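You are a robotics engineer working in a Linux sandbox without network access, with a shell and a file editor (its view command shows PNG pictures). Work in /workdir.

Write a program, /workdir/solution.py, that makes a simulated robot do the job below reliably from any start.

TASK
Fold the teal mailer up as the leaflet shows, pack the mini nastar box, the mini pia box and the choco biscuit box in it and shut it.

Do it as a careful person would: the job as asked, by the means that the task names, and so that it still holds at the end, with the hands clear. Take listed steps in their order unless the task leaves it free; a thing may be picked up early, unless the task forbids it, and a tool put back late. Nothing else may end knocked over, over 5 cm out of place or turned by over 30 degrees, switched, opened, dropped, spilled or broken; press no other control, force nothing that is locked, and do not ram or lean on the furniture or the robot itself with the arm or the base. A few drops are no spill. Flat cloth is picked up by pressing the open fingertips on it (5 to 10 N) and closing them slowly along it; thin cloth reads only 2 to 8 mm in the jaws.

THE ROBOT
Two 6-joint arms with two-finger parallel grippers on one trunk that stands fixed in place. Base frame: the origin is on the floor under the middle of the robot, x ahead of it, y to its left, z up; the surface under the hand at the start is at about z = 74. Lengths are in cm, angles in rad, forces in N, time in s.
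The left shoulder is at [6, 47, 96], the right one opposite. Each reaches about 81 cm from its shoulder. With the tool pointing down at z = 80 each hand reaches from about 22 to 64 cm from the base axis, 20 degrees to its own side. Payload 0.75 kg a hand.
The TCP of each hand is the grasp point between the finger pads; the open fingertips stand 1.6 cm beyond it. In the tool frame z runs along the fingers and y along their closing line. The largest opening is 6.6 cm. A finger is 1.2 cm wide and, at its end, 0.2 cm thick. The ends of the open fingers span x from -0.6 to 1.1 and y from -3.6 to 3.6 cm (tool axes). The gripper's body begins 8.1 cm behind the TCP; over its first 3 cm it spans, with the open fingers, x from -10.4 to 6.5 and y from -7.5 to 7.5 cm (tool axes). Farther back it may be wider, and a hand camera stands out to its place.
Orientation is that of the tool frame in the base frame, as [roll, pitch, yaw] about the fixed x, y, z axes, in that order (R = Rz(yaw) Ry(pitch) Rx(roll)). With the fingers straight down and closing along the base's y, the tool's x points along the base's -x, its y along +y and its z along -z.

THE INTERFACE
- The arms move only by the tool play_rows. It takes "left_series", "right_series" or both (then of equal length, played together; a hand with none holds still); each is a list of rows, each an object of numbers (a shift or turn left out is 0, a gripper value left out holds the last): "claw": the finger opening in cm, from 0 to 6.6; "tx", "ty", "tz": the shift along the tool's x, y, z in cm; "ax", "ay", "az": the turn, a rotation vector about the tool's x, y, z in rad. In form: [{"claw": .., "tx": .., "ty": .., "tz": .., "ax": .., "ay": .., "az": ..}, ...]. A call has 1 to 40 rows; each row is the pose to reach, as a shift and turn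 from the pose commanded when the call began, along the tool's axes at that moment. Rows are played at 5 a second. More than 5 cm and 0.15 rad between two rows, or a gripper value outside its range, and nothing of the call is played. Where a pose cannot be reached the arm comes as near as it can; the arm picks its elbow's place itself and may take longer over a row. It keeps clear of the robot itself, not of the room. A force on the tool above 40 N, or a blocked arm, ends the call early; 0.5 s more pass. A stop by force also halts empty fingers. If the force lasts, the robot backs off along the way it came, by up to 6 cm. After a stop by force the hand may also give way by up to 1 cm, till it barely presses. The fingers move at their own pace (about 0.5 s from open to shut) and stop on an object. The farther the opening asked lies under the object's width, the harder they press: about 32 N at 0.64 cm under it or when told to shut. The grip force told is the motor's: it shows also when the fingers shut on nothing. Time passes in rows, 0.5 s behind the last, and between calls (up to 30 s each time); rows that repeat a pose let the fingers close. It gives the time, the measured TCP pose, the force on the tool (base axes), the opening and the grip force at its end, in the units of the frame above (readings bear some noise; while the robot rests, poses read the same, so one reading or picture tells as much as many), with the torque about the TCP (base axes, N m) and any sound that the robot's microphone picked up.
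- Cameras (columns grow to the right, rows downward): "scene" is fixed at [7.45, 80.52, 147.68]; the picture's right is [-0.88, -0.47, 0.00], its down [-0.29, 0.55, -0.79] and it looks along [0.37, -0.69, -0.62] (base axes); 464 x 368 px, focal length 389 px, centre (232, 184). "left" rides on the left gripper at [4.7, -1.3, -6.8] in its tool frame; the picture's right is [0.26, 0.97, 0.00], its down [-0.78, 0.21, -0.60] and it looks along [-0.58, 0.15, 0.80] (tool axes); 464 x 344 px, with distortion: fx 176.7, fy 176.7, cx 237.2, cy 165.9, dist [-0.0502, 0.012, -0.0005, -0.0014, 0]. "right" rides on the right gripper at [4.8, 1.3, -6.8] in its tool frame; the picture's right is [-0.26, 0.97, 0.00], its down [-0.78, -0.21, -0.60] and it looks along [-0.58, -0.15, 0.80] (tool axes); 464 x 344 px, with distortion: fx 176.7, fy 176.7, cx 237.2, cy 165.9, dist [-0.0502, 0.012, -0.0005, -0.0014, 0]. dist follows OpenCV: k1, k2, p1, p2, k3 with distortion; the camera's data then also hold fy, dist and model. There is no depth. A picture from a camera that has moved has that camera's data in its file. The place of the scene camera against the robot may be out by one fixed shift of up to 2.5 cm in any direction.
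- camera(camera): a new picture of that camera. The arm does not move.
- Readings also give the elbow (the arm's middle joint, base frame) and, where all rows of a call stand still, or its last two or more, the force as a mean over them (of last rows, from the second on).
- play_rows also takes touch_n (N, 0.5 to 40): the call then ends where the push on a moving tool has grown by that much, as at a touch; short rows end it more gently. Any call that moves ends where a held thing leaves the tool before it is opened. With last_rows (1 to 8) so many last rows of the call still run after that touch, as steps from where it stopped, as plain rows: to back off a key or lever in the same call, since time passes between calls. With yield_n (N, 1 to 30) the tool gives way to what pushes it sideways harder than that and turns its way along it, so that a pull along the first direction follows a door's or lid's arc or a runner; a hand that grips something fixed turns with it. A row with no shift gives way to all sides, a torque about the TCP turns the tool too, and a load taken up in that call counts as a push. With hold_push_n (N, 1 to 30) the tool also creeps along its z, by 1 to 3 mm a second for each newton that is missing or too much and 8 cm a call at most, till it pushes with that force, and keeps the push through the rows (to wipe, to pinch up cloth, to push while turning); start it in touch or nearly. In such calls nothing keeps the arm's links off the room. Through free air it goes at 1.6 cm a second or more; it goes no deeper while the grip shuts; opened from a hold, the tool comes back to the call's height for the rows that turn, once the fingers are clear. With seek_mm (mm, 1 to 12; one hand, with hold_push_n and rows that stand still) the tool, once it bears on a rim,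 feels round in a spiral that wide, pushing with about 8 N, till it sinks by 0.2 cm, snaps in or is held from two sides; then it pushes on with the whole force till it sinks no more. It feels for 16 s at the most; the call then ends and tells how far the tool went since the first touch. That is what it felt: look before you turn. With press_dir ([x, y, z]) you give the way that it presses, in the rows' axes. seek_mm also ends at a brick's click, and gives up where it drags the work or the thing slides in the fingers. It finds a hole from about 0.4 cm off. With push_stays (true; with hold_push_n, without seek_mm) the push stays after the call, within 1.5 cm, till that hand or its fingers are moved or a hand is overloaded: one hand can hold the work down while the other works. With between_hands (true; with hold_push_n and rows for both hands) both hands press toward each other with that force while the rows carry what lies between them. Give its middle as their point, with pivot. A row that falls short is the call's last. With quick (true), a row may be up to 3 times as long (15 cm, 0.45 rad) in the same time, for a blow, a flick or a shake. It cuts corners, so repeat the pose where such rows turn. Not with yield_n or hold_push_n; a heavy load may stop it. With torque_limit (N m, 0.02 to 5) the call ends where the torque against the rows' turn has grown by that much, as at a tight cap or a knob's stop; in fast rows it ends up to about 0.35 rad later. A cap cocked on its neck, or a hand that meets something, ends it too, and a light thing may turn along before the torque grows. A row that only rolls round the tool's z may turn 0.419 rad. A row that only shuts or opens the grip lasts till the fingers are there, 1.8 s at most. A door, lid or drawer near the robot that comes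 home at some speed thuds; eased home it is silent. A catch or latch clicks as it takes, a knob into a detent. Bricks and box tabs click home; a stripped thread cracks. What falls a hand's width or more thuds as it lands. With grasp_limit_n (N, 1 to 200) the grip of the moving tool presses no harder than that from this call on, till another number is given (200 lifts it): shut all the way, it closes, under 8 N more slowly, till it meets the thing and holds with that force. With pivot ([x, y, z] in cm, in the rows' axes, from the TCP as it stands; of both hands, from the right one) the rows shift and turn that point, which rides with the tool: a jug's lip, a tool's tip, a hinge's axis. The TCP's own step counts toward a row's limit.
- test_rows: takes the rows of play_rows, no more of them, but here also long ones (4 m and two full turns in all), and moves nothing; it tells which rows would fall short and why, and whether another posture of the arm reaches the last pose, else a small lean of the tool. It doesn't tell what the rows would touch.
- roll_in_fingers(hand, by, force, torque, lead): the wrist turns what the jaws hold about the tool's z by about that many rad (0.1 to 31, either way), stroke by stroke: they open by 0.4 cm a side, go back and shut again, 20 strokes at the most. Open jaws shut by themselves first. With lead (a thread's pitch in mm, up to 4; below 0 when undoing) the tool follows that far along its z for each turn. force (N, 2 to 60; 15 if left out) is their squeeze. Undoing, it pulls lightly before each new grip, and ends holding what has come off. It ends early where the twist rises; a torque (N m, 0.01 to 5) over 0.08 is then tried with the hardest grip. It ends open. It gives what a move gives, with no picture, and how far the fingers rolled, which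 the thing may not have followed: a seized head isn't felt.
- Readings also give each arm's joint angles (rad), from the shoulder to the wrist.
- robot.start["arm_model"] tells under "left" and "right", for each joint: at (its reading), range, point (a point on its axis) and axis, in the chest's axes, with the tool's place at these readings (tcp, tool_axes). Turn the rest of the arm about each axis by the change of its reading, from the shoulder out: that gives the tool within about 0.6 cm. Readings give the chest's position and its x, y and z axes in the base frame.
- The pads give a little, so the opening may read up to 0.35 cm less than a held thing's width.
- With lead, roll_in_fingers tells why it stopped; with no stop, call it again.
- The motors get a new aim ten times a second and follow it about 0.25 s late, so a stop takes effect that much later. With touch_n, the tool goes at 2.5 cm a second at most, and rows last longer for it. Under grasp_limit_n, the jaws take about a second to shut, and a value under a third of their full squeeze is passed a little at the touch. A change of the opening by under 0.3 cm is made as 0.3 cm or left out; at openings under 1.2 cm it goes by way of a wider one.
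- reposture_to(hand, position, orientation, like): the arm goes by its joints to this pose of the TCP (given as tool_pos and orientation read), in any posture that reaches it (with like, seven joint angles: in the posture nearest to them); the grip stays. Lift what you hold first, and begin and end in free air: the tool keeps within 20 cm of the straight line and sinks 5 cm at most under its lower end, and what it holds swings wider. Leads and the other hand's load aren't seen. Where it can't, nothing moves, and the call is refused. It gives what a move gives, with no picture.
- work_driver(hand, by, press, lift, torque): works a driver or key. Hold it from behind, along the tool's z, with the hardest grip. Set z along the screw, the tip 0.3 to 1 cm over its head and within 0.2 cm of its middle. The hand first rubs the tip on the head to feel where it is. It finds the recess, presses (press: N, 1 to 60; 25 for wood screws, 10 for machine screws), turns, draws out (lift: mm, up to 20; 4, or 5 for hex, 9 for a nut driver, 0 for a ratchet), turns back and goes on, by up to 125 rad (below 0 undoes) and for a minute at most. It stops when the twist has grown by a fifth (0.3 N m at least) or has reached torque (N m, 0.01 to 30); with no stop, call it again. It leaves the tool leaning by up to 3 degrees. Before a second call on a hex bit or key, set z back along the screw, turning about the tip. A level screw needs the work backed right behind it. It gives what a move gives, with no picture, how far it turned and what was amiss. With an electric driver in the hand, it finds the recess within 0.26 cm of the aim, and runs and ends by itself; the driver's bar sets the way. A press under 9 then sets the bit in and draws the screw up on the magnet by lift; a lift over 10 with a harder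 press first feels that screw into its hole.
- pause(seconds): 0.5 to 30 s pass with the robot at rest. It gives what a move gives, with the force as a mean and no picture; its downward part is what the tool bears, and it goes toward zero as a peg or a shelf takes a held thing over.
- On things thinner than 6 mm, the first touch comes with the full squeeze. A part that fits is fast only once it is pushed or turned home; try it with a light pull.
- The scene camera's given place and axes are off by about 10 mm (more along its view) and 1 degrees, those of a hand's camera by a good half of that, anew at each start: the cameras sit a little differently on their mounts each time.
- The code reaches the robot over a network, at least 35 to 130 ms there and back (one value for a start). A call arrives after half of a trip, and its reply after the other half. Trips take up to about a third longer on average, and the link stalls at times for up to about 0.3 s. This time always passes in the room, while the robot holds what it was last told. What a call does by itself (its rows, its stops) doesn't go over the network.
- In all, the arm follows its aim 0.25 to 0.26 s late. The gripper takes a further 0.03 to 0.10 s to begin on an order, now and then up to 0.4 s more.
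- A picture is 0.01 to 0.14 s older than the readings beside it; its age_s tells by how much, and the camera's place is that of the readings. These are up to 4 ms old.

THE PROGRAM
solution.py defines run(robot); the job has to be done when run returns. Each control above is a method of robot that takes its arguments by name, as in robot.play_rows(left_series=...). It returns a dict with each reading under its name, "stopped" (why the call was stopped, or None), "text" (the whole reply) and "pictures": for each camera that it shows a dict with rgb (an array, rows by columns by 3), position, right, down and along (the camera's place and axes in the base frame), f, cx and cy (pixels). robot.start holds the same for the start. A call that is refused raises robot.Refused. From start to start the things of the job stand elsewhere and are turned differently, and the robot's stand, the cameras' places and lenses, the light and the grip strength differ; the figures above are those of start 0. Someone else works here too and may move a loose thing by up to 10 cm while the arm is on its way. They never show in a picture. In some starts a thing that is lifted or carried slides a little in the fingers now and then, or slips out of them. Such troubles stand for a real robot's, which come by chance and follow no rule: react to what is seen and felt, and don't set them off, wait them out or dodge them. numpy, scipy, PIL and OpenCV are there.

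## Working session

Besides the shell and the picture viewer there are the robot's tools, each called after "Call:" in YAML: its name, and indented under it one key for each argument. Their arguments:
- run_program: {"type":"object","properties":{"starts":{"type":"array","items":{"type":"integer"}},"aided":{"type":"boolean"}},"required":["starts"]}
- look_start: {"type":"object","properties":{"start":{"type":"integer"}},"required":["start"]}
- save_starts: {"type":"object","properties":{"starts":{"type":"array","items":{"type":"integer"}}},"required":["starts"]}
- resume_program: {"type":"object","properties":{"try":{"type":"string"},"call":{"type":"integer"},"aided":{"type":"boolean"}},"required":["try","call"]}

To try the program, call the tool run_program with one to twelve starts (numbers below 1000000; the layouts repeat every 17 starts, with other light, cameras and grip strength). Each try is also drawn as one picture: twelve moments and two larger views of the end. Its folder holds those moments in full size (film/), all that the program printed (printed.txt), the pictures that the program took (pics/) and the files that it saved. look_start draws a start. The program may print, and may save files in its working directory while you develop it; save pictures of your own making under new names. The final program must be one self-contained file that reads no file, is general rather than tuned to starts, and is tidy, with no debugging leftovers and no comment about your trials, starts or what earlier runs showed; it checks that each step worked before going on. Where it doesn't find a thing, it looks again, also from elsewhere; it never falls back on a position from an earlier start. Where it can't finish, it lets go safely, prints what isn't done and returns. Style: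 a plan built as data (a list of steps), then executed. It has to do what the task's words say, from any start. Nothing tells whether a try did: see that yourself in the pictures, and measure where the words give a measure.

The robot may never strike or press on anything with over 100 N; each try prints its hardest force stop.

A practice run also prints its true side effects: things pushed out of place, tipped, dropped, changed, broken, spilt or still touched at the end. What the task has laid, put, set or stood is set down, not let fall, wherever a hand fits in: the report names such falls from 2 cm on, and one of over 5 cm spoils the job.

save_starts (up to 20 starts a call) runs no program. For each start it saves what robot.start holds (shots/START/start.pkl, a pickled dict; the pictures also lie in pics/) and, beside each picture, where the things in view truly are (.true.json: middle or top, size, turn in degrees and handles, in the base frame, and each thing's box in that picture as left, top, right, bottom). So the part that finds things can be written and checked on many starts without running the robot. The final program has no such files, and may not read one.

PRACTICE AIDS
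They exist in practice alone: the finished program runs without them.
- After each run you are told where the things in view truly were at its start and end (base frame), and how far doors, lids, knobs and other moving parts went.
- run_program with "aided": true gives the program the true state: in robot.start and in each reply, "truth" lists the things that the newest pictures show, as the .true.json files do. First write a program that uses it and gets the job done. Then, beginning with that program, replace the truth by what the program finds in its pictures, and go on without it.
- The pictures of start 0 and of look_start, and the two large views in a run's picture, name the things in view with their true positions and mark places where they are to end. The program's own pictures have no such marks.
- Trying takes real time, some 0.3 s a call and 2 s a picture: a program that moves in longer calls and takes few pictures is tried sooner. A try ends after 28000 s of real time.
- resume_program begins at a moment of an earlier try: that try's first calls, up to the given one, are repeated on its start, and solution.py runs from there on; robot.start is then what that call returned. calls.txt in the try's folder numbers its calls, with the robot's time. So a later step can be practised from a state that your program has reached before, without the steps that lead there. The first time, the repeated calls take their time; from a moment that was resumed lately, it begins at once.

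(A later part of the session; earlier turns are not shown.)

```bash
cd /workdir; cat src/model.py; cat src/fold.py
```

```text
# The mailer. Its frame: u along the long side, v toward the lid, w up; fold angles in degrees.
TABLE = 74.0
CARD = 0.3
WALL_V, WALL_H, EAR_U, SIDE_U, LID_V, WING_U, FLAP_V = 4.9, 7.3, 8.48, 8.83, 12.19, 7.68, 21.66
TOP_U, INNER_U, END_U, WING_TIP = 16.12, 16.8, 23.92, (14.0, 17.6)


def mirrored(half):
    return half + [(-u, v) for u, v in half[::-1]]


def panel_table():
    """name: (parent, point on the hinge, hinge axis, outline in the flat blank)"""
    table = {
        'base': (None, None, None, mirrored([(SIDE_U, -4.9), (SIDE_U, 4.9)])),
        'front': ('base', (0, -WALL_V), (-1, 0, 0), mirrored([(8.45, -4.9), (8.45, -12.2)])),
        'back': ('base', (0, WALL_V), (1, 0, 0), mirrored([(8.45, 4.9), (8.45, LID_V)])),
        'lid': ('back', (0, LID_V), (1, 0, 0), mirrored([(7.7, LID_V), (7.7, FLAP_V)])),
        'flap': ('lid', (0, FLAP_V), (1, 0, 0),
                 mirrored([(7.2, FLAP_V), (7.2, 26.3), (6.95, 27.3), (6.2, 28.08), (5.2, 28.35)])),
    }
    ear = [(8.45, 5.2), (12.5, 5.2), (12.86, 5.6), (12.86, 10.45), (10.3, 11.9), (8.45, 12.0)]
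    wing = [(7.7, 12.45), (9.3, 12.8), (10.7, 13.5), (12.3, 14.7), (14.0, 16.5), (14.0, 18.7), (7.7, 21.03)]
    for hand, s in SIDE.items():
        for name, parent, u, outline in (
                ('front ear', 'front', EAR_U, [(u, -v) for u, v in ear]),
                ('back ear', 'back', EAR_U, ear),
                ('wing', 'lid', WING_U, wing),
                ('outer', 'base', SIDE_U, [(SIDE_U, -5), (TOP_U, -5), (TOP_U, 5), (SIDE_U, 5)]),
                ('top', hand + ' outer', TOP_U, [(TOP_U, -4.62), (INNER_U, -4.62), (INNER_U, 4.62), (TOP_U, 4.62)]),
                ('inner', hand + ' top', INNER_U, [(INNER_U, -4.62), (END_U, -4.33), (END_U, 4.33), (INNER_U, 4.62)])):
            table[f'{hand} {name}'] = (parent, (s * u, 0), (0, -s, 0), [(s * a, b) for a, b in outline])
    return table


PANELS = panel_table()


def panel_pose(name, angles):
    """Rotation and shift that take a panel from the flat blank to its folded place."""
    parent, point, axis, _ = PANELS[name]
    if parent is None:
        return np.eye(3), np.zeros(3)
    R, t = panel_pose(parent, angles)
    turn, point = rot(np.radians(angles.get(name, 0)) * np.array(axis)), np.array([*point, CARD / 2])
    return R @ turn, t + R @ (point - turn @ point)


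def folded(name, point, angles):
    R, t = panel_pose(name, angles)
    return np.asarray(point, float) @ R.T + t


def heading(azimuth, elevation):
    return np.array([cosd(elevation) * cosd(azimuth), cosd(elevation) * sind(azimuth), sind(elevation)])


class Mailer:
    """What is known of the mailer: its place and its fold angles."""

    def __init__(self, x, y, yaw):
        self.pose = np.array([x, y, yaw], float)
        self.angles = {name: 0.0 for name in PANELS if name != 'base'}

    @property
    def R(self):
        return rot(UP * np.radians(self.pose[2]))

    def world(self, point):
        return np.asarray(point, float) @ self.R.T + [*self.pose[:2], TABLE]

    def local(self, point):
        return (np.asarray(point, float) - [*self.pose[:2], TABLE]) @ self.R

    def aim(self, tip, wrist, across, claw, lens, push=(0, 0, 0), centred=False):
        """An aim given in the mailer's frame.

        One fingertip (or with centred, the middle of both) is at tip, the wrist lies in the direction wrist,
        the other finger in the direction across, and the hand's camera is on the side lens."""
        z = -unit(wrist)
        y = unit(np.asarray(across, float) - z * (z @ across))
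        middle = np.asarray(tip, float) + (0 if centred else claw / 2 * y)
        y = y * np.sign(np.cross(y, z) @ lens)
        return Aim(self.world(middle), self.R @ np.column_stack([np.cross(y, z), y, z]), claw, self.R @ push)

    def side_aim(self, hand, tip, azimuth, elevation, roll, claw, push=(0, 0, 0), centred=False):
        """An aim for a hand that comes from its own end of the mailer.

        The wrist lies at the elevation, swung toward the lid by the azimuth. Without roll the other finger is
        above the one at tip and the camera faces the front; roll turns the other finger toward the lid."""
        flip = np.array([SIDE[hand], 1, 1])
        above, beside = heading(azimuth + 180, 90 - elevation), heading(azimuth + 90, 0)
        return self.aim(tip, flip * heading(azimuth, elevation), flip * (above * cosd(roll) + beside * sind(roll)),
                        claw, flip * (above * sind(roll) - beside * cosd(roll)), push, centred)


def lookup(table, key):
    """Interpolate in a table of key: values."""
    return [np.interp(key, list(table), column) for column in zip(*table.values())]


BACK_GRIP = {        # angle of the back wall: the finger's distance from the hinge, azimuth, elevation, roll, opening
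    15: (4.9, 0, 37, 0, OPEN), 45: (5.3, 0, 20, -20, OPEN), 65: (5.6, 14, 14, -55, 4.5), 85: (5.7, 24, 12, -80, 2.2),
    100: (5.5, 28, 16, -95, 2.0), 115: (5.3, 28, 23, -105, 2.5), 130: (5.1, 28, 28, -110, 3), 150: (5, 29, 32, -113, 3.6)}
TAB_GRIP = {         # side of the camera; angle of the tab: the finger's v, azimuth, elevation
    'back ear': (-1, {70: (6.5, -8, 36), 125: (7.95, -14, 25)}),
    'front ear': (1, {0: (-8.0, 0, 55)}),
    'wing': (1, {0: (17.2, 0, 12)})}
KEEP = 0.59          # part of a fold that stays after it was held for some seconds
SPRING = 0.25        # N cm by which a wall's crease resists, for each degree of the fold


def tag(aim, angles):  #DEV
    aim.angles = angles  #DEV
    return aim  #DEV


class Folding:
    """The moves that fold the mailer."""

    def reach(self, hand, aim, back=0.0, up=5.0):
        """Swing to a place clear of the aim and come to it in a straight line."""
        self.rig.swing(hand, aim.but(UP * up, back))
        self.rig.go(hand, aim, step=1.5)

    def leave(self, hand, back=0.0, up=5.0, out=0.0):
        aim = self.rig.arms[hand].aim.but(push=(0, 0, 0))
        self.rig.go(hand, aim, aim.but(UP * up + self.box.R @ [SIDE[hand] * out, 0, 0], back), step=2, rest=0)

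    def hold(self, hand, u, v, azimuth=0, force=22, elevation=57, roll=90, claw=OPEN, against=(0, 0)):
        """Press the blank on the table with the fingertips, leaning against the push that is to come."""
        aim = self.box.side_aim(hand, (u, v, CARD + 0.5 * cosd(elevation)), azimuth, elevation, roll, claw, centred=True)
        self.reach(hand, aim.but(UP), up=8)
        self.rig.go(hand, aim, aim.but(push=-UP * force), aim.but(push=self.box.R @ [*against, -force]), step=0.4, rest=2)

    def pinch_front(self, hand, force=16):
        """Hold the box down by its upright front wall."""
        point = folded('front', (SIDE[hand] * 3.5, -9.9, CARD / 2), self.box.angles)
        aim = self.box.side_aim(hand, point, 0, 55, 90, 4, centred=True)
        self.reach(hand, aim, up=6)
        self.rig.grip(hand, 0)
        self.rig.go(hand, aim.but(claw=0, push=-UP * force))

    def let_go(self, hand):
        self.rig.go(hand, self.rig.arms[hand].aim.but(push=(0, 0, 0)))
        self.rig.grip(hand, 4, rest=1)
        self.leave(hand, up=6)

    def pry(self, hand, panel, edge, outward, side, lens, folds, effort):
        """Raise a flat panel by its cut edge.

        One corner of a fingertip presses on the edge and lifts it a little by friction. The finger then rolls
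        toward side, so that its other corner gets under the card, and carries the panel up."""
        box, rig = self.box, self.rig
        edge, outward, side = np.array([*edge, 0.05]), np.array([*outward, 0]), np.array([*side, 0])
        top = sum(folds.values())

        def at(corner, roll=0, twist=10, depth=0.0, push=(0, 0, 0)):
            up, along = UP * cosd(roll) + side * sind(roll), side * cosd(roll) - UP * sind(roll)
            wrist, inward = outward * cosd(83) + up * sind(83), up * cosd(83) - outward * sind(83)
            tip = corner + 0.5 * (along * cosd(twist) - inward * sind(twist)) - depth * unit(up + 0.27 * outward)
            return box.aim(tip, wrist, inward * cosd(twist) + along * sind(twist), OPEN, lens * side, push)

        def on(angle, roll=26, twist=-10):
            angles = {name: fold * angle / top for name, fold in folds.items()}
            press, lift, depth = lookup({0: (9, 0, 0), 14: (9, 0.45, 0), 25: (5, 0.6, 0.3), 45: (0, 1, 0.8)}, angle)
            normal = panel_pose(panel, angles)[0][:, 2]
            return tag(at(folded(panel, edge, angles), roll, twist, depth, effort * lift * normal - press * outward), angles)

        hook = np.degrees(0.9 / (edge - [*PANELS[panel][1], 0]).dot(outward))
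        self.reach(hand, at(edge + outward + 1.15 * UP))
        rig.go(hand, at(edge + 0.6 * outward, push=-2 * UP), at(edge, push=-9 * outward - 2 * UP), step=0.3)
        rig.go(hand, on(hook, 0, 10), on(hook, twist=10), on(hook), *map(on, span(hook, top, 6)), step=0.6)
        rig.wait(5)
        self.peek(hand, 'pried')
        box.angles.update({name: KEEP * fold for name, fold in folds.items()})
        free = [on(angle).but(box.R @ outward, push=(0, 0, 0)) for angle in span(top, KEEP * top - 8, 12)]
        rig.go(hand, *free, step=1.5)
        self.leave(hand, up=5)
        self.peek(hand, 'free')

    def swing_front(self, hand, top):
        """Bring one finger behind the raised edge of the front wall and swing the wall in."""
        box, rig, s = self.box, self.rig, SIDE[hand]
        start = box.angles['front']

        def on(angle, gap=0.0, load=1.0):
            radius = np.interp(angle, [30, 90, 130], [6.2, 5.9, 6.0])
            R = panel_pose('front', {'front': angle})[0]
            gap += 0.1 + 1.2 * max(0, sind(75 - angle))
            tip = folded('front', (s * 4.5, -WALL_V - radius, -gap), {'front': angle})
            tip[2] = max(tip[2], 0.5)
            push = R[:, 2] * load * SPRING * max(0, min(angle, 2.4 * (angle - start))) / radius
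            wrist = np.array([s * 0.2, -0.14, 1])
            return tag(box.aim(tip, wrist, (0, 1, 0), OPEN, (-s, 0, 0), push), {'front': max(angle, box.angles['front'])})

        first = on(start, 0.5)
        self.reach(hand, first.but(box.R @ [0, -1.8, 0]), up=5)
        self.peek(hand, 'under')
        rig.go(hand, first, *map(on, span(start, top, 8)))
        rig.trim(hand)
        rig.wait(6)
        self.peek(hand, 'up')
        box.angles['front'] = top * KEEP
        rig.go(hand, *[on(a, load=0) for a in span(top, top * KEEP - 18, 10)], step=1.5)
        self.leave(hand, up=5)
        self.peek(hand, 'free')

    def swing_back(self, hand, top):
        """Take the end of the back wall between the fingers (one under its raised ear) and swing the wall in."""
        box, rig, s = self.box, self.rig, SIDE[hand]
        start = box.angles['back']

        def on(angle, u=7.2, load=1.0):
            radius, *grip = lookup(BACK_GRIP, angle)
            R = panel_pose('back', {'back': angle})[0]
            tip = folded('back', (s * u, WALL_V + radius, -0.1 - 0.6 * max(0, cosd(1.2 * angle))), {'back': angle})
            force = load * SPRING * max(0, min(angle, 2.4 * (angle - start))) / radius
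            push = force * (R[:, 2] - np.interp(angle, [50, 70, 110, 130], [0, 0.7, 0.7, 0]) * R[:, 1])
            return tag(box.side_aim(hand, tip, *grip, push), {'back': max(angle, box.angles['back'])})

        if start < 30:
            def at(u, w):
                return box.side_aim(hand, (s * u, 9.6, w), *BACK_GRIP[15][1:])

            self.reach(hand, at(14.2, 1.5))
            rig.go(hand, at(13.8, 0.7), at(10.3, 0.7), at(8.8, 1.1), on(15), step=0.6)
        else:
            self.reach(hand, on(start - 12, 17), up=2, back=2)
            rig.go(hand, on(start - 12), step=1.5)
        self.peek(hand, 'under')
        if top > 120:  #DEV
            rig.go(hand, *map(on, span(max(start, 15), 100, 6))); self.peek(hand, 'mid')  #DEV
        rig.go(hand, *map(on, span(100 if top > 120 else max(start, 15), top, 6)))
        rig.trim(hand)
        rig.wait(6)
        self.peek(hand, 'up')
        box.angles['back'] = top * KEEP
        end = on(top * KEEP - 8, load=0).but(claw=4.5)
        rig.go(hand, *[on(a, load=0) for a in span(top, top * KEEP, 10)], end, step=1.5)
        self.leave(hand, back=8, up=0)
        self.peek(hand, 'free')

    def crease_tab(self, hand, kind, top):
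        """Fold an ear or a wing in and squeeze it toward the panel it hangs on, the other finger behind that."""
        box, rig, s, panel = self.box, self.rig, SIDE[hand], f'{hand} {kind}'
        parent, (hinge, _) = PANELS[panel][:2]
        lens, grips = TAB_GRIP[kind]
        behind = -panel_pose(parent, box.angles)[0][:, 2]

        def on(angle, reach, slack=0.8, force=0.0, gap=0.0):
            v, azimuth, elevation = lookup(grips, angle)
            angles = {**box.angles, panel: angle}
            tip = folded(panel, (hinge + s * reach, v, -gap), angles)
            claw = (folded(parent, (0, v, 0), angles) - tip) @ behind + slack
            push = force * panel_pose(panel, {**angles, panel: min(angle, 100)})[0][:, 2]
            return tag(box.aim(tip, heading(azimuth, elevation) * [s, 1, 1], behind, max(claw, 0), UP * lens, push), {panel: max(angle, box.angles[panel])})

        start = min(box.angles[panel], 70)
        first = on(start - 5, 3.3, 2.2, gap=1.0)
        self.rig.swing(hand, first.but(UP, back=7))
        rig.go(hand, tag(first, None), step=1.5)
        rig.go(hand, *[on(a, 3.5, force=np.clip((a - start) / 6, 0, 4)) for a in span(start, 90, 9)],
               on(110, 3.5, force=4), on(134, 4.4, force=3), on(140, 4.0))
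        self.peek(hand, 'in')
        rig.trim(hand, 0.3)
        rig.go(hand, on(top, 3.3, 0), rest=3)
        rig.wait(5)
        self.peek(hand, 'down')
        box.angles[panel] = top * KEEP
        rig.go(hand, *[on(a, 3.3) for a in span(top, top * KEEP - 20, 12)])
        self.leave(hand, back=7, up=1)
        self.peek(hand, 'free')

    def raise_side(self, hand):
        """Slide one finger under the raised end of the side wall and stand the wall up."""
        box, rig, s = self.box, self.rig, SIDE[hand]
        outer = hand + ' outer'

        def at(u, w, roll=0):
            return box.side_aim(hand, (s * u, -3, w), 0, 37, roll, OPEN)

        def on(angle):
            radius, roll = lookup({5: (10.3, 0), 28: (9.8, 0), 36: (7.5, -15), 55: (6.3, -45)}, angle)
            return tag(at(SIDE_U + radius * cosd(angle) + 0.15, radius * sind(angle), roll), {outer: max(angle - 10, box.angles[outer])})

        self.reach(hand, at(25.5, 1.5))
        rig.go(hand, at(24, 0.8), on(5), step=0.7)
        rig.go(hand, *map(on, span(5, 36, 4)))
        self.peek(hand, 'under')
        rig.go(hand, *map(on, span(36, 90, 8)))
        rig.trim(hand)
        rig.wait(5)
        self.peek(hand, 'up')
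        box.angles[outer] = 90 * KEEP
        rig.go(hand, at(19, 4.5, -45), step=1.5)
        self.leave(hand, out=5, up=4)
        self.peek(hand, 'free')

    def roll_side(self, hand):
        """One finger keeps the outer wall up while the other rolls the inner wall over and down."""
        box, rig, s = self.box, self.rig, SIDE[hand]
        v = -1.0

        def on(angle, out=0.0):
            reach, tilt = lookup({72: (5.8, 20), 110: (5.6, 14), 150: (4.4, 5), 180: (4.5, 0)}, angle)
            angles = {hand + ' outer': 90, hand + ' top': angle / 2, hand + ' inner': angle / 2}
            inside = folded(hand + ' inner', (s * (INNER_U + reach), v, 0), angles)
            across = np.array([s * cosd(tilt), 0, -sind(tilt)])
            claw = (SIDE_U + 0.15 - s * inside[0]) / cosd(tilt)
            wrist = np.array([s * sind(tilt), -sind(10), cosd(tilt)])
            return tag(box.aim(inside + [s * out, 0, 0], wrist, across, min(claw, OPEN), (0, 1, 0)), None if out else angles)

        self.reach(hand, on(72, 16), up=3)
        rig.go(hand, on(72, 1), on(72))
        self.peek(hand, 'up')
        rig.go(hand, *map(on, span(72, 120, 8)))
        self.peek(hand, 'flat')
        rig.go(hand, *map(on, span(120, 165, 8)))
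        self.peek(hand, 'down')
        aim = on(180)
        rig.go(hand, aim.but(claw=0), rest=5, grasp_limit_n=7)
        self.peek(hand, 'squeezed')
        o = OTHER[hand]
        self.let_go(o)
        def behind(angle, gap=0.0):
            return box.aim(folded('back', (-s * 7.2, WALL_V + 5.6, -0.6 - gap), {'back': angle}), heading(12, 16) * [-s, 1, 1], (0, 1, 0), 0, -UP)
        self.leave(o, out=10, up=3)
        self.reach(o, behind(76, 0.5), back=10, up=2)
        for a in (84, 90, 94, 98):
            rig.go(o, behind(a), step=0.4)
            self.peek(hand, 'pushed')
        rig.go(hand, aim.but(claw=0, push=-15 * UP), rest=3)
        self.peek(hand, 'pressed')
        rig.go(hand, rig.arms[hand].aim.but(push=(0, 0, 0)))
        box.angles.update(on(180).angles)
        rig.grip(hand, 3)
        self.leave(hand, up=7)
        self.peek(hand, 'free')
```

```bash
cd /workdir; cat dev/proto.py dev/dev.py dev/build.sh dev/dr.sh dev/ev.sh dev/lg.sh
```

```text
CAL={'left':[-0.71,-0.42,0.41,1.94,-2.44,-1.59],'right':[0.23,0.34,-0.18,-0.53,-2.94,5.58]}
class Job(Folding):
    def __init__(self,robot):
        dev.JOB=self; self.robot=robot; self.rig=Rig(robot)
        for h,a in self.rig.arms.items(): a.offsets=np.radians(CAL[h]); a.settle()
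        self.box=Mailer(35.66,5.76,-81.5); self.failed=False
    def peek(self,cam,tag='',sync=False):
        dev.snap(f'{self.rig.reply["clock"]:04.0f}_{tag}')
        tr=dev.seen(cam,self.robot.camera(camera=cam),tag)
        if dev.DRY: return
        if tag in('free','sync'):
            ta=dev.true_angles(tr); self.failed|=any(abs(v-self.box.angles[k])>22 for k,v in ta.items()); self.box.angles.update(ta)
            if 'teal mailer' in tr: self.box.pose=dev.true_pose(tr)+[.76,-.04,0]
    def park(self,hand):
        s=SIDE[hand]
        self.rig.swing(hand,self.box.aim((s*22,-3,16),heading(0,50)*[s,1,1],(0,1,0),OPEN,(s,0,0),centred=True))
    def drag(self,hand,goal):
        for i in range(3):
            e=np.array(goal)-self.box.pose
            if np.abs(e[:2]).max()<1.2 and abs(e[2])<4: break
            self.hold(hand,SIDE[hand]*3,3,0,10,88); a=self.rig.arms[hand].aim; new=Mailer(*goal); new.pose[2]+=2*np.sign(e[2])
            to=new.world(self.box.local(a.p)); f=a.push+6*unit(to-a.p)
            self.rig.go(hand,a.but(push=f),Aim(to,new.R@self.box.R.T@a.R,a.claw,f),step=.7)
            self.box.pose=np.array(goal,float); self.leave(hand); self.peek(hand,'sync')
    def shift(self,hand,name,x,y,yaw):
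        t=dev.TRUTH[name]; rig=self.rig
        def at(x,y,yaw,claw):
            for k in (0,180):
                g=Mailer(x,y,yaw+k)
                if (g.R[:,0]@(rig.arms[hand].points[1]-[x,y,96]))>0: break
            lean=0 if np.hypot(x-6,y+47*SIDE[hand])<56 else 28
            return g.aim((0,0,.7),heading(0,90-lean),(0,1,0),claw,(1,0,0),centred=True),lean
        a,lean=at(t['centre'][0]+.76,t['centre'][1],t['yaw'],OPEN)
        self.reach(hand,a.but(2.5*UP),up=5); rig.trim(hand); self.peek(hand,'good'); a=rig.arms[hand].aim.but(-2.5*UP)
        rig.go(hand,a,step=.6); rig.grip(hand,0,limit=8,rest=6); dev.log('   grip',rig.arms[hand].width)
        b=Aim((x,y,a.p[2]),rot(UP*np.radians(wrap(yaw-t['yaw'],180)))@a.R,0); a=a.but(claw=0)
        rig.go(hand,a.but(3*UP),b.but(3*UP),b,step=1.5); rig.grip(hand,OPEN); self.leave(hand,up=8); self.peek(hand,'put'); dev.log('   ',dev.TRUTH[name]['centre'],dev.TRUTH[name]['yaw'])
    def show(self): self.peek('scene','sync')
def run(robot):
    job=Job(robot)
    try:
        skip=RESUME is not None
        for name,steps in PLAN:
            if skip and name==RESUME[1]: skip=False; dev.restore(RESUME[0],name)
            if skip: continue
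            dev.checkpoint(name)
            for f,*args in steps: dev.log('-',f,*args); getattr(job,f)(*args)
            if job.failed and not dev.DRY: break
            if name==UNTIL: break
        dev.checkpoint('end')
    except Trouble as e: dev.log('TROUBLE',e)
    finally: dev.save()
L,R='left','right'; TW=12
PLAN=[('goods',[('shift',R,'mini pia box',30,-43,90),('shift',R,'choco biscuit box',54,-36,-160)]),
 ('drag',[('park',R),('drag',L,(37.5,0,-90)),('show',)]),
 ('pry front',[('hold',L,0.5,2.5,14,25,47,90,OPEN,(0,-5)),('pry',R,'front',(2.2,-12.2),(0,-1),(1,0),1,{'front':88},3.8),('leave',L)]),
 ('crease front',[('hold',L,-3,8.3,5,25,52),('swing_front',R,148)]),
 ('pry back',[('leave',L),('hold',L,-3,8.3,5,25,52,90,OPEN,(5,0)),('pry',R,'right back ear',(12.86,8.6),(1,0),(0,-1),1,{'right back ear':48},2.5),('leave',L)]),
 ('raise back',[('hold',L,-4.5,-1.7,0,22,80,180,0),('swing_back',R,82),('leave',L,0,9)]),
 ('crease back',[('hold',L,-14.5,0.8,0,28),('swing_back',R,148),('leave',L),('show',)]),
 ('right ears',[('pinch_front',L),('peek',L,'sync'),('crease_tab',R,'back ear',158),('crease_tab',R,'front ear',158),('let_go',L)]),
 ('left ears',[('park',L),('pinch_front',R),('crease_tab',L,'back ear',158),('crease_tab',L,'front ear',158),('show',)]),
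 ('pry left',[('pry',L,'left inner',(-END_U,-2),(-1,0),(0,-1),1,{'left top':14,'left inner':46},2.2)]),
 ('raise left',[('raise_side',L)]),
 ('roll left',[('roll_side',L),('show',)]),
]
"""dev hooks: logging, truth, clearance, checkpoints"""
import pickle,sys,os,numpy as np,cv2
sys.path.insert(0,'/workdir/dev'); import shape
from scipy.spatial import cKDTree
np.set_printoptions(precision=2,suppress=True,linewidth=200)
DEC=0; M=None; JOB=None; DRY=False; LOGF=None; TRUTH={}; REC=[]; SNAP=[]; QUIET=False; IGNORE=()
def log(*a):
    global LOGF
    if LOGF is None: LOGF=open('log.txt','w')
    print(*a,file=LOGF,flush=True)
def start(robot):
    TRUTH.update({t['name']:t for t in robot.start.get('truth',[])})
    if 'arm_model' in robot.start: return robot.start
    r=dict(robot.pause(seconds=.5)); r['arm_model']=pickle.load(open('/workdir/shots/5/start.pkl','rb'))['arm_model']; return r
def before(rig):
    if DRY: rig.robot.dry(rig)
def loc(p): return JOB.box.local(p) if getattr(JOB,'box',None) else p
def moved(rig,h):
    a=rig.arms[h]; r=rig.reply; R=JOB.box.R if getattr(JOB,'box',None) else np.eye(3)
    f=lambda v:' '.join('%.1f'%x for x in v)
    if not QUIET or r['stopped']: log(f"{r['clock']:.0f} {h[0]} [{f(loc(a.aim.p))}] e",' '.join('%.2f'%x for x in (a.tip(a.q)[0]-a.aim.p)@R),'F',' '.join('%.0f'%x for x in np.array(r.get(h+'_mean force',r[h+'_force']))@R),'w',a.width,'STOP '+str(r['stopped'])[:90] if r['stopped'] else '')
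    extra=[l[:260] for l in r['text'].split('\n') if l.strip() and not l.startswith(('left_','right_','chest','clock','left joints','right joints','stops so'))]
    if extra: log('   ',extra)
def panel_points(box):
    out={}
    for n,(_,_,_,o) in M.PANELS.items():
        if n not in _PP:
            o=np.array(o,np.float32); lo,hi=o.min(0),o.max(0)
            G=np.stack(np.meshgrid(np.arange(lo[0],hi[0]+.01,.4),np.arange(lo[1],hi[1]+.01,.4)),-1).reshape(-1,2)
            G=G[[cv2.pointPolygonTest(o,(float(x),float(y)),False)>=0 for x,y in G]]; _PP[n]=np.c_[G,np.full(len(G),.15)]
        out[n]=box.world(M.folded(n,_PP[n],box.angles))
    return out
_PP={}
NF=2*len(shape.FING)
def check(rig,h,track):
    if not DRY and not os.environ.get('CHECK'): return
    o=rig.arms[M.OTHER[h]]; CO=shape.armcloud(o,o.q_aim,o.aim.claw); a=rig.arms[h]; box=getattr(JOB,'box',None); worst={}
    PP=panel_points(box) if box else {}
    for k in sorted({*range(0,len(track),2),len(track)-1}):
        q,aim=track[k]; C=shape.armcloud(a,q,aim.claw); ang=getattr(aim,'angles',None)
        if ang: 
            keep=dict(box.angles); box.angles.update(ang); PP=panel_points(box); box.angles=keep
        g={'hands':shape.gap(CO,C)-1,'stand':shape.standgap(C)-.5,'table':C[NF:,2].min()-74,'j5':q[4]*3,'j3':q[2]*2,'j6':(3.05-abs(q[5]))*4}
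        T=cKDTree(C[NF:]); Fi=cKDTree(C[:NF][np.tile(shape.FING[:,2]<-3,2)]); TO=cKDTree(CO[np.r_[np.tile(shape.FING[:,2]<-2,2),np.ones(len(CO)-NF,bool)]])
        for n,P in PP.items():
            g['body-'+n]=T.query(P,distance_upper_bound=3)[0].min(); g['fing-'+n]=Fi.query(P,distance_upper_bound=3)[0].min()+.6
            if ang: g['other-'+n]=TO.query(P,distance_upper_bound=3)[0].min()+(.4 if n!='front' else 1)
        for n,v in g.items():
            if v<worst.get(n,(1.0,))[0]: worst[n]=(v,k)
    if worst: log('   CLOSE',h[0],loc(track[-1][1].p).round(1),len(track),' '.join(f'{n}:{v:.1f}@{k}' for n,(v,k) in worst.items()))
def snap(tag=''):
    if not DRY: return
    b=JOB.box; items=[(M.folded(n,np.c_[np.array(o),np.full(len(o),.15)],b.angles),(0,150,150),True) for n,(_,_,_,o) in M.PANELS.items()]
    for h,c in (('left',(200,0,0)),('right',(0,0,200))):
        a=JOB.rig.arms[h]; items.append((b.local(shape.armcloud(a,a.q_aim,a.aim.claw)),c,False))
    cv2.imwrite(f'/tmp/dry/{tag}.png',shape.views(items)[...,::-1])
NAMES={'front':'front wall','back':'back wall','lid':'lid','flap':'tuck flap'}
for _h in ('left','right'):
    NAMES.update({f'{_h} {a}':f'{_h} {b}' for a,b in (('front ear','front ear'),('back ear','back ear'),('wing','lid wing'),('outer','outer wall'),('top','wall top'),('inner','inner wall'))})
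def true_angles(tr): return {n:tr['teal mailer '+t]['now'] for n,t in NAMES.items() if 'teal mailer '+t in tr}
def true_pose(tr):
    if 'teal mailer' not in tr: return None
    t=tr['teal mailer']; p=np.array([*t['centre'][:2],t['yaw']],float); A=[np.array([0,0.])];B=[p[:2]]; ang=true_angles(TRUTH)
    for n,v in NAMES.items():
        if 'teal mailer '+v in tr and (n.endswith('outer') or n in('front','back') or (n.endswith(('top','inner')) and abs(ang.get(n.split()[0]+' outer',9))<1)): A.append(M.PANELS[n][1]);B.append(tr['teal mailer '+v]['pivot'][:2])
    A=np.array(A)@[1,1j];B=np.array(B)@[1,1j]; a=A-A.mean(); z=(B-B.mean())@a.conj()+150*np.exp(1j*np.radians(p[2])); z/=abs(z); c=B.mean()-z*A.mean()
    return np.array([c.real,c.imag,np.degrees(np.angle(z))])
def short(n): return ''.join(w[0] for w in n.split()) if ' ' in n else n
def seen(cam,reply,tag=''):
    tr={t['name']:t for t in reply.get('truth',[])}; TRUTH.update(tr); rig=JOB.rig
    REC.append(dict(cam=cam,pic=reply['pictures'][cam],q={h:a.q for h,a in rig.arms.items()},w={h:a.width for h,a in rig.arms.items()},truth=tr,tag=tag,clock=rig.reply['clock'],box=(JOB.box.pose.copy(),dict(JOB.box.angles)) if getattr(JOB,'box',None) else None))
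    if tr and not DRY:
        t=tr.get('teal mailer')
        log('  see',cam[0],tag,' '.join(f'{short(n)}={v:.{DEC}f}' for n,v in sorted(true_angles(tr).items()) if abs(v)>.9),true_pose(tr).round(1) if t else '','tilt %d'%t['tilt'] if t and t['tilt'] else '')
    return tr
def checkpoint(name):
    st={k:v for k,v in JOB.__dict__.items() if k not in('rig','robot')}
    pickle.dump((pack(st),{h:pack({k:v for k,v in a.__dict__.items()}) for h,a in JOB.rig.arms.items()}),open(f'cp_{name.replace(" ","_")}.pkl','wb'))
    log('==',name,'at',JOB.rig.reply['clock'])
def pack(o):
    if isinstance(o,dict): return {k:pack(v) for k,v in o.items()}
    if isinstance(o,list): return [pack(v) for v in o]
    if hasattr(o,'__dict__') and hasattr(M,type(o).__name__): return ('OBJ',type(o).__name__,pack(o.__dict__))
    return o
def unpack(o):
    if isinstance(o,dict): return {k:unpack(v) for k,v in o.items()}
    if isinstance(o,list): return [unpack(v) for v in o]
    if isinstance(o,tuple) and len(o)==3 and isinstance(o[0],str) and o[0]=='OBJ':
        x=object.__new__(getattr(M,o[1])); x.__dict__.update(unpack(o[2])); return x
    return o
def restore(run,name):
    st,arms=pickle.load(open(f'/workdir/runs/{run}/cp_{name.replace(" ","_")}.pkl','rb'))
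    JOB.__dict__.update(unpack(st))
    for h,a in JOB.rig.arms.items(): a.__dict__.update(unpack(arms[h]))
def save(): pickle.dump(REC,open('rec.pkl','wb'))
#!/bin/bash
# build.sh "<RESUME>" "<UNTIL>"
cd /workdir
{ echo "import sys; sys.path.insert(0,'/workdir/dev'); import dev, types"; cat src/core.py src/model.py src/fold.py dev/proto.py; echo "RESUME=${1:-None}; UNTIL=${2:-None}"; echo "dev.M=types.SimpleNamespace(**globals())"; } > solution.py
#!/bin/bash
cd /workdir; python3 dev/dry.py | sed -E 's/ fing-(left|right) (back|front) ear:[0-9.]+@[0-9]+//' | grep -v -E 'CLOSE . \[[^]]*\] [0-9]+$' | awk '/^- /{h=$0;next}{if(h!=""){print h;h=""};print}' | cut -c1-170
#!/bin/bash
# events of the newest run
d=$(ls -d /workdir/runs/* | tail -${2:-1} | head -1); grep -E -v '^[0-9]+ [lr] \[' $d/log.txt | grep -v -E '^- (leave|park|show)' | cut -c1-130 | tail -${1:-80}; grep STOP $d/log.txt | cut -c1-120
#!/bin/bash
cat $(ls -d /workdir/runs/* | tail -1)/log.txt | grep -v 'IK MISS' | sed 's/dq \[[^]]*\]//; s/  */ /g; s/\[ /[/g' | cut -c1-${2:-150} | tail -${1:-50}
```

View /workdir/start0/pics/000_scene.png

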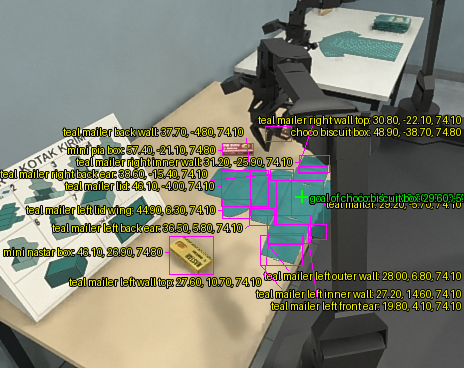

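```bash
cd /workdir; ls runs | tail -8; cat runs/027_start5/log.txt | cut -c1-150 | sed -n 1,200p | grep -n -A32 '== crease back'; ls runs/027_start5 runs/027_start5/pics | head -80
```

```text
025_start5
026_start5
027_start5
028_start5
029_start5
030_start5
031_start5
032_start5
73:== crease back at 216.3
74-- hold left -14.5 0.8 0 28
75-225 l [-14.5 0.8 9.6] e 4.21 -2.06 -0.52 F 6 6 -3 w 6.57 
76-230 l [-14.5 0.8 9.6] e 0.06 0.08 -0.07 F 5 6 -4 w 6.57 
77-232 l [-14.5 0.8 1.6] e -0.03 0.00 -0.13 F -2 -3 4 w 6.57 
78-236 l [-14.5 0.8 0.6] e 0.24 0.21 0.10 F -2 -1 31 w 6.59 
79-- swing_back right 148
80-237 r [17.2 9.1 7.8] e -0.17 -0.12 -0.41 F -0 3 -5 w 6.55 
81-239 r [15.4 9.1 4.9] e -0.32 -0.18 -0.17 F 2 -7 4 w 6.55 
82-241 r [5.6 9.1 4.9] e -0.23 0.02 -0.21 F 4 -9 4 w 6.55 
83-  see r under back=41 lfe=-12 lid=-1 rbe=19 [ 37.5  -0.4 -87. ] 
84-247 r [7.7 3.3 5.5] e -0.00 -0.23 -1.03 F -1 10 -5 w 2.0 
85-  see r mid back=105 lbe=-1 lfe=-12 rbe=-10 rfe=-12 [ 37.3  -0.5 -87.3] 
86-249 r [8.3 -0.5 2.4] e -0.06 0.63 0.26 F -3 12 3 w 3.6 
87-250 r [8.3 -1.0 2.2] e -0.10 0.89 0.41 F -6 15 3 w 3.64 
88-251 r [8.4 -1.3 2.1] e -0.15 0.98 0.53 F -5 15 3 w 3.64 
89-252 r [8.4 -1.4 1.9] e -0.24 0.99 0.61 F -5 15 5 w 3.64 
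90-  see r up lbe=-17 lfe=-12 rbe=-18 rfe=-12 [ 37.1  -0.5 -88.1] 
91-262 r [7.6 4.9 6.1] e -0.22 -0.07 -0.42 F -3 9 -7 w 4.52 
92-264 r [14.9 7.7 7.8] e -0.21 -0.04 -0.36 F 1 -3 -4 w 4.52 
93-  see r free lbe=-5 lfe=-12 rbe=-3 [ 37.1  -0.5 -88.1] 
94-- leave left
95-267 l [-14.7 0.7 5.6] e -0.14 0.00 -0.13 F 4 3 -5 w 6.57 
96-- show
97-  see s sync lbe=-5 lfe=-12 rbe=-3 [ 37.1  -0.5 -88.1] 
98-== right ears at 267.4
99-- pinch_front left
100-269 l [-3.5 -5.2 11.1] e -0.07 -0.21 -0.42 F -0 1 -5 w 3.98 
101-271 l [-3.5 -5.2 5.1] e 0.04 0.03 -0.35 F 1 2 2 w 3.98 
102-272 l [-3.5 -5.2 5.1] e -0.08 -0.02 -0.49 F 0 0 4 w 0.2 
103-274 l [-3.5 -5.2 5.1] e -0.06 -0.06 -0.47 F 2 2 16 w 0.18 
104-- crease_tab right back ear 158
105-276 r [17.5 5.9 7.3] e -0.33 0.03 -0.09 F -1 6 -6 w 0.83 
runs/027_start5:
calls.txt
cp_crease_back.pkl
cp_crease_front.pkl
cp_end.pkl
cp_pry_back.pkl
cp_pry_front.pkl
cp_raise_back.pkl
cp_right_ears.pkl
film
film.png
log.txt
pics
printed.txt
rec.pkl
solution.py

runs/027_start5/pics:
043_scene.json
043_scene.png
056_right.json
056_right.png
059_right.json
059_right.png
069_right.json
069_right.png
077_right.json
077_right.png
080_right.json
080_right.png
093_right.json
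093_right.png
097_right.json
097_right.png
108_right.json
108_right.png
115_right.json
115_right.png
119_right.json
119_right.png
130_right.json
130_right.png
132_right.json
132_right.png
139_right.json
139_right.png
143_right.json
143_right.png
145_scene.json
145_scene.png
155_right.json
155_right.png
158_right.json
158_right.png
164_right.json
164_right.png
168_right.json
168_right.png
```

```bash
cd /workdir; python3 - <<'E'
import pickle
r=pickle.load(open('runs/032_start5/rec.pkl','rb'))
for k,v in r[-2]['truth'].items():
    if 'left' in k and ('top' in k or 'inner' in k) or k=='teal mailer': print(v)
E
for n in 030 031 032; do echo $n; grep -E 'see|heard|click|sound|STOP' runs/${n}_start5/log.txt | cut -c1-140 | tail -9; done; cat dev/dry.py; cat dev/shape.py
```

```text
{'name': 'teal mailer', 'centre': [34.9, 0.9, 79.2], 'size': [17.6, 9.8, 0.3], 'yaw': -97.0, 'tilt': 19, 'foot_top_z': [76.2, 82.3]}
{'name': 'teal mailer left inner wall', 'centre': [36.9, 6.8, 84.6], 'handles': [[36.1, 6.1, 82.0]], 'moves': 'turns', 'axis': [0.96, -0.07, -0.27], 'pivot': [37.9, 7.6, 88.0], 'now': 96.2, 'shut_open': [90.0, 0.0]}
{'name': 'teal mailer left wall top', 'centre': [37.9, 7.9, 87.9], 'moves': 'turns', 'axis': [0.96, -0.07, -0.27], 'pivot': [37.9, 8.3, 87.7], 'now': 60.2, 'shut_open': [90.0, 0.0]}
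030
454 l [-8.5 -1.0 2.9] e 0.06 0.19 0.10 F 2 0 0 w 1.3 STOP stopped in row 2 (left hand): the held thing left the tool; the commanded pose is 
  see l home back=78 front=88 lbe=90 lfe=90 li=112 lo=90 lt=67 rbe=98 rfe=94 [ 37.   -0.7 -88.8] 
  see l squeezed back=78 front=88 lbe=90 lfe=90 li=113 lo=90 lt=67 rbe=98 rfe=94 [ 37.   -0.7 -88.8] 
  see l pressed back=78 front=88 lbe=90 lfe=90 li=113 lo=90 lt=67 rbe=98 rfe=94 [ 37.   -0.7 -88.8] 
  see l pressed back=78 front=88 lbe=90 lfe=90 li=112 lo=90 lt=68 rbe=98 rfe=94 [ 37.   -0.7 -88.8] 
  see l pressed back=78 front=88 lbe=90 lfe=90 li=110 lo=90 lt=70 rbe=98 rfe=94 [ 37.   -0.7 -88.8] 
  see l pressed back=78 front=88 lbe=90 lfe=90 li=109 lo=90 lt=71 rbe=98 rfe=94 [ 37.   -0.7 -88.8] 
  see l free back=78 front=88 lbe=88 lfe=89 li=67 lo=52 lt=41 rbe=98 rfe=94 [ 37.   -0.7 -88.7] 
  see s sync back=78 front=88 lbe=88 lfe=89 li=67 lo=52 lt=41 rbe=98 rfe=94 [ 37.   -0.7 -88.7] 
031
  see l flat back=77.5 front=88.2 lbe=97.1 li=48.3 lo=88.8 lt=72.0 rbe=97.7 rfe=94.4 [ 37.   -0.8 -90. ] 
  see l down back=77.4 front=88.2 lbe=89.2 li=89.8 lo=89.1 lt=74.9 rbe=97.7 rfe=94.4 [ 37.   -0.8 -90. ] 
  see l step back=77.4 front=88.2 lbe=89.2 li=97.6 lo=89.4 lt=74.5 rbe=97.7 rfe=94.4 [ 37.   -0.8 -90. ] 
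  see l step back=77.5 front=88.2 lbe=89.6 li=111.7 lo=90.1 lt=68.3 rbe=97.7 rfe=94.4 [ 37.   -0.8 -90. ] 
  see l step back=77.5 front=87.9 lbe=89.5 li=110.3 lo=90.0 lt=67.7 rbe=97.7 rfe=94.4 [ 37.   -0.8 -90. ] 
  see l squeezed back=77.5 front=87.5 lbe=89.5 li=111.3 lo=90.0 lt=68.7 rbe=97.7 rfe=94.4 [ 37.   -0.8 -89.9] 
  see l squeezed back=77.5 front=87.4 lbe=89.5 li=111.0 lo=90.0 lt=69.1 rbe=97.7 rfe=94.4 [ 37.   -0.8 -89.9] 
  see l free back=77.5 front=87.9 lbe=86.8 li=67.3 lo=77.5 lt=42.9 rbe=97.7 rfe=94.4 [ 36.9  -0.7 -89. ] 
  see s sync back=77.5 front=87.9 lbe=86.8 li=67.3 lo=77.4 lt=42.9 rbe=97.7 rfe=94.4 [ 36.9  -0.7 -89. ] 
032
  see l down back=77.4 front=88.3 lbe=89.9 li=90.0 lo=89.3 lt=75.1 rbe=97.7 rfe=94.4 [ 37.   -0.8 -90. ] 
  see l squeezed back=77.4 front=88.2 lbe=89.3 li=97.7 lo=89.4 lt=74.5 rbe=97.7 rfe=94.4 [ 37.   -0.8 -90. ] 
  see l pushed back=77.6 front=87.0 lbe=89.5 li=111.0 lo=90.0 lt=69.0 rbe=97.7 rfe=94.4 [ 36.7  -1.1 -92.2] tilt 1
  see l pushed back=77.8 front=87.0 lbe=89.5 li=111.1 lo=90.0 lt=68.9 rbe=97.7 rfe=94.4 [ 36.5  -1.1 -93.1] tilt 1
  see l pushed back=77.9 front=87.0 lbe=89.5 li=111.1 lo=90.0 lt=68.9 rbe=97.7 rfe=94.4 [ 36.4  -1.2 -94.1] tilt 2
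  see l pushed back=78.0 front=87.0 lbe=89.5 li=111.1 lo=90.0 lt=68.9 rbe=97.7 rfe=94.4 [ 36.2  -1.2 -95. ] tilt 2
  see l pressed back=78.2 front=87.0 lbe=89.5 li=110.3 lo=90.0 lt=69.7 rbe=97.7 rfe=94.4 [ 36.2  -1.2 -95.1] tilt 2
  see l free back=83.8 front=83.8 lbe=89.1 lfe=89.1 li=96.2 lo=88.4 lt=60.2 rbe=97.7 rfe=94.3 ro=1.3 [ 34.9   0.9 -96.6] tilt 19
  see s sync back=83.8 front=83.8 lfe=89.1 li=96.2 lo=88.4 lt=60.2 rbe=97.7 rfe=94.3 ro=1.3 [ 34.9   0.9 -96.6] tilt 19
import sys,pickle,runpy,os,glob,numpy as np
os.chdir('/workdir'); sys.path[:0]=['/workdir','/workdir/dev']; import rect,dev
g=runpy.run_path('/workdir/solution.py'); S=int(os.environ.get('S',5))
class Fake:
    def __init__(s):
        s.start=pickle.load(open(f'/workdir/shots/{S}/start.pkl','rb')); s.start['truth']=list(rect.truth(S).values()); s.r=dict(s.start); s.r['text']=''; s.r['stopped']=None
    def dry(s,rig):
        for h,a in rig.arms.items():
            q=np.zeros(7); q[g['JOINTS']]=a.q_aim; s.r[h+'_joint angles']=q; s.r[h+'_gripper_width']=a.aim.claw
    def play_rows(s,**k):
        s.r['clock']+=.5+.2*len(k.get('left_series',k.get('right_series'))); return dict(s.r)
    def camera(s,camera): return s.start
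    def pause(s,seconds): s.r['clock']+=seconds; return dict(s.r)
os.makedirs('/tmp/dry',exist_ok=True); [os.remove(f) for f in glob.glob('/tmp/dry/*.png')]; f=Fake(); os.chdir('/tmp/dry'); dev.DRY=True; dev.QUIET=True; g['run'](f)
print(''.join(l for l in open('log.txt') if not l.startswith('==')),'dry time',f.r['clock'])
"""dev only: gripper point cloud, clearance and drawing"""
import numpy as np, cv2
from scipy.spatial import cKDTree
def _box(x,y,z,st=.8):
    g=[np.linspace(a,b,max(2,int((b-a)/st)+1)) for a,b in (x,y,z)]
    P=np.stack(np.meshgrid(*g),-1).reshape(-1,3)
    k=sum((P[:,i]==g[i][0])|(P[:,i]==g[i][-1]) for i in range(3))>0
    return P[k]
# tip frame: origin between the fingertips
BODY=np.vstack([_box((-2.1,1.7),(-7.6,7.6),(-11.7,-9.1)),_box((-4,1),(-2.6,2.6),(-16.3,-11.7)),_box((-10.9,-6.5),(-2.1,2.1),(-14.5,-10.8)),
  _box((-6.5,-4),(-1.5,1.5),(-15.3,-13)),_box((3.9,6.1),(-2.4,2.4),(-10.3,-8.2)),_box((-2.9,2.2),(-2.9,2.9),(-23,-16.3))])
_F=[]
for d in np.arange(0,9.2,.4):
    yi=np.interp(d,[0,5.4,9.2],[0,.65,.7]); yo=np.interp(d,[0,2,4,5.5,9.2],[.15,1.05,2,2.5,2.6]); x0=np.interp(d,[0,6.5,9.2],[-.5,-2.9,-2.2]); x1=np.interp(d,[0,6.5,9.2],[.5,2.4,1.8])
    for x in np.linspace(x0,x1,5): _F+=[(x,yi,-d),(x,yo,-d)]
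FING=np.array(_F)
def cloud(p,R,w):
    f=FING+[0,w/2,0]; return np.vstack([f,f*[1,-1,1],BODY])@R.T+p
def armcloud(a,q,w):
    p,R,A,P=a.tip(q); C=cloud(p,R,w); wr=p-R[:,2]*21.7; el=P[2]
    d=(el-wr)/np.linalg.norm(el-wr); e1=np.cross(d,[0,0,1.]); e1/=np.linalg.norm(e1); e2=np.cross(d,e1)
    T=np.array([wr+d*t+3.2*(np.cos(k)*e1+np.sin(k)*e2) for t in np.arange(-2,28,2.) for k in np.arange(8)*np.pi/4])
    return np.vstack([C,T])
def gap(A,B): return cKDTree(A).query(B)[0].min()
def standgap(C): 
    d=np.c_[C[:,0]-17,C[:,2]-83.5]; return np.where((d>0).all(1),np.linalg.norm(d,axis=1),d.max(1)).min()
def _rot(ax,a): return cv2.Rodrigues(np.array(ax,float)*np.radians(a))[0]
def panels(A):
    """A: dict of angles -> {name: polygon in mailer frame}"""
    out={}; I=(np.eye(3),np.zeros(3))
    def hinge(T,pt,ax,a):
        Q=_rot(ax,a); pt=np.array([*pt,.15]); return T[0]@Q,T[1]+T[0]@(pt-Q@pt)
    def put(n,T,poly): out[n]=np.c_[np.array(poly,float),np.full(len(poly),.15)]@T[0].T+T[1]
    g=lambda n:A.get(n,0)
    put('base',I,[(-8.83,-4.9),(8.83,-4.9),(8.83,4.9),(-8.83,4.9)])
    W={}
    for n,t in (('f',-1),('b',1)):
        W[n]=hinge(I,(0,4.9*t),(t,0,0),g(n+'w')); put(n+'w',W[n],[(-8.45,4.9*t),(8.45,4.9*t),(8.45,12.2*t),(-8.45,12.2*t)])
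    L=hinge(W['b'],(0,12.19),(1,0,0),g('lid')); put('lid',L,[(-7.7,12.19),(7.7,12.19),(7.7,21.66),(-7.7,21.66)])
    put('tf',hinge(L,(0,21.66),(1,0,0),g('tf')),[(-7.2,21.66),(7.2,21.66),(7.2,26.3),(6.2,28.08),(5.2,28.35),(-5.2,28.35),(-6.2,28.08),(-7.2,26.3)])
    for m,s in (('l',-1),('r',1)):
        for n,t in (('f',-1),('b',1)):
            put(m+n+'e',hinge(W[n],(8.48*s,0),(0,-s,0),g(m+n+'e')),[(u*s,v*t) for u,v in [(8.48,5.2),(12.5,5.2),(12.86,5.6),(12.86,10.45),(10.3,11.9),(8.48,12)]])
        T=hinge(I,(8.83*s,0),(0,-s,0),g(m+'ow')); put(m+'ow',T,[(8.83*s,-5),(16.12*s,-5),(16.12*s,5),(8.83*s,5)])
        T=hinge(T,(16.12*s,0),(0,-s,0),g(m+'wt')); put(m+'wt',T,[(16.12*s,-4.62),(16.8*s,-4.62),(16.8*s,4.62),(16.12*s,4.62)])
        T=hinge(T,(16.8*s,0),(0,-s,0),g(m+'iw')); put(m+'iw',T,[(16.8*s,-4.62),(23.92*s,-4.33),(23.92*s,4.33),(16.8*s,4.62)])
        put(m+'lw',hinge(L,(7.68*s,0),(0,-s,0),g(m+'lw')),[(u*s,v) for u,v in [(7.68,12.45),(9.3,12.8),(10.7,13.5),(12.3,14.7),(14,16.5),(14,18.7),(7.68,21.03)]])
    return out
def views(items,S=9):
    """items: list of (points or polygon in mailer frame, colour, is_polygon)"""
    ims=[]
    for i,j,ri,rj in ((0,1,(-30,30),(-24,30)),(0,2,(-30,30),(-3,32)),(1,2,(-24,30),(-3,32))):
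        im=np.full((54*S,(ri[1]-ri[0])*S,3),255,np.uint8); f=lambda P:np.c_[(P[:,i]-ri[0])*S,(rj[1]-P[:,j])*S].astype(np.int32)
        if j==2: cv2.line(im,(0,rj[1]*S),(2000,rj[1]*S),(0,0,0),1)
        for P,c,poly in items:
            if poly: cv2.polylines(im,[f(P)],True,c,2)
            else:
                for x,y in f(P): cv2.circle(im,(int(x),int(y)),1,c,-1)
        ims.append(im)
    return np.hstack(ims)
```

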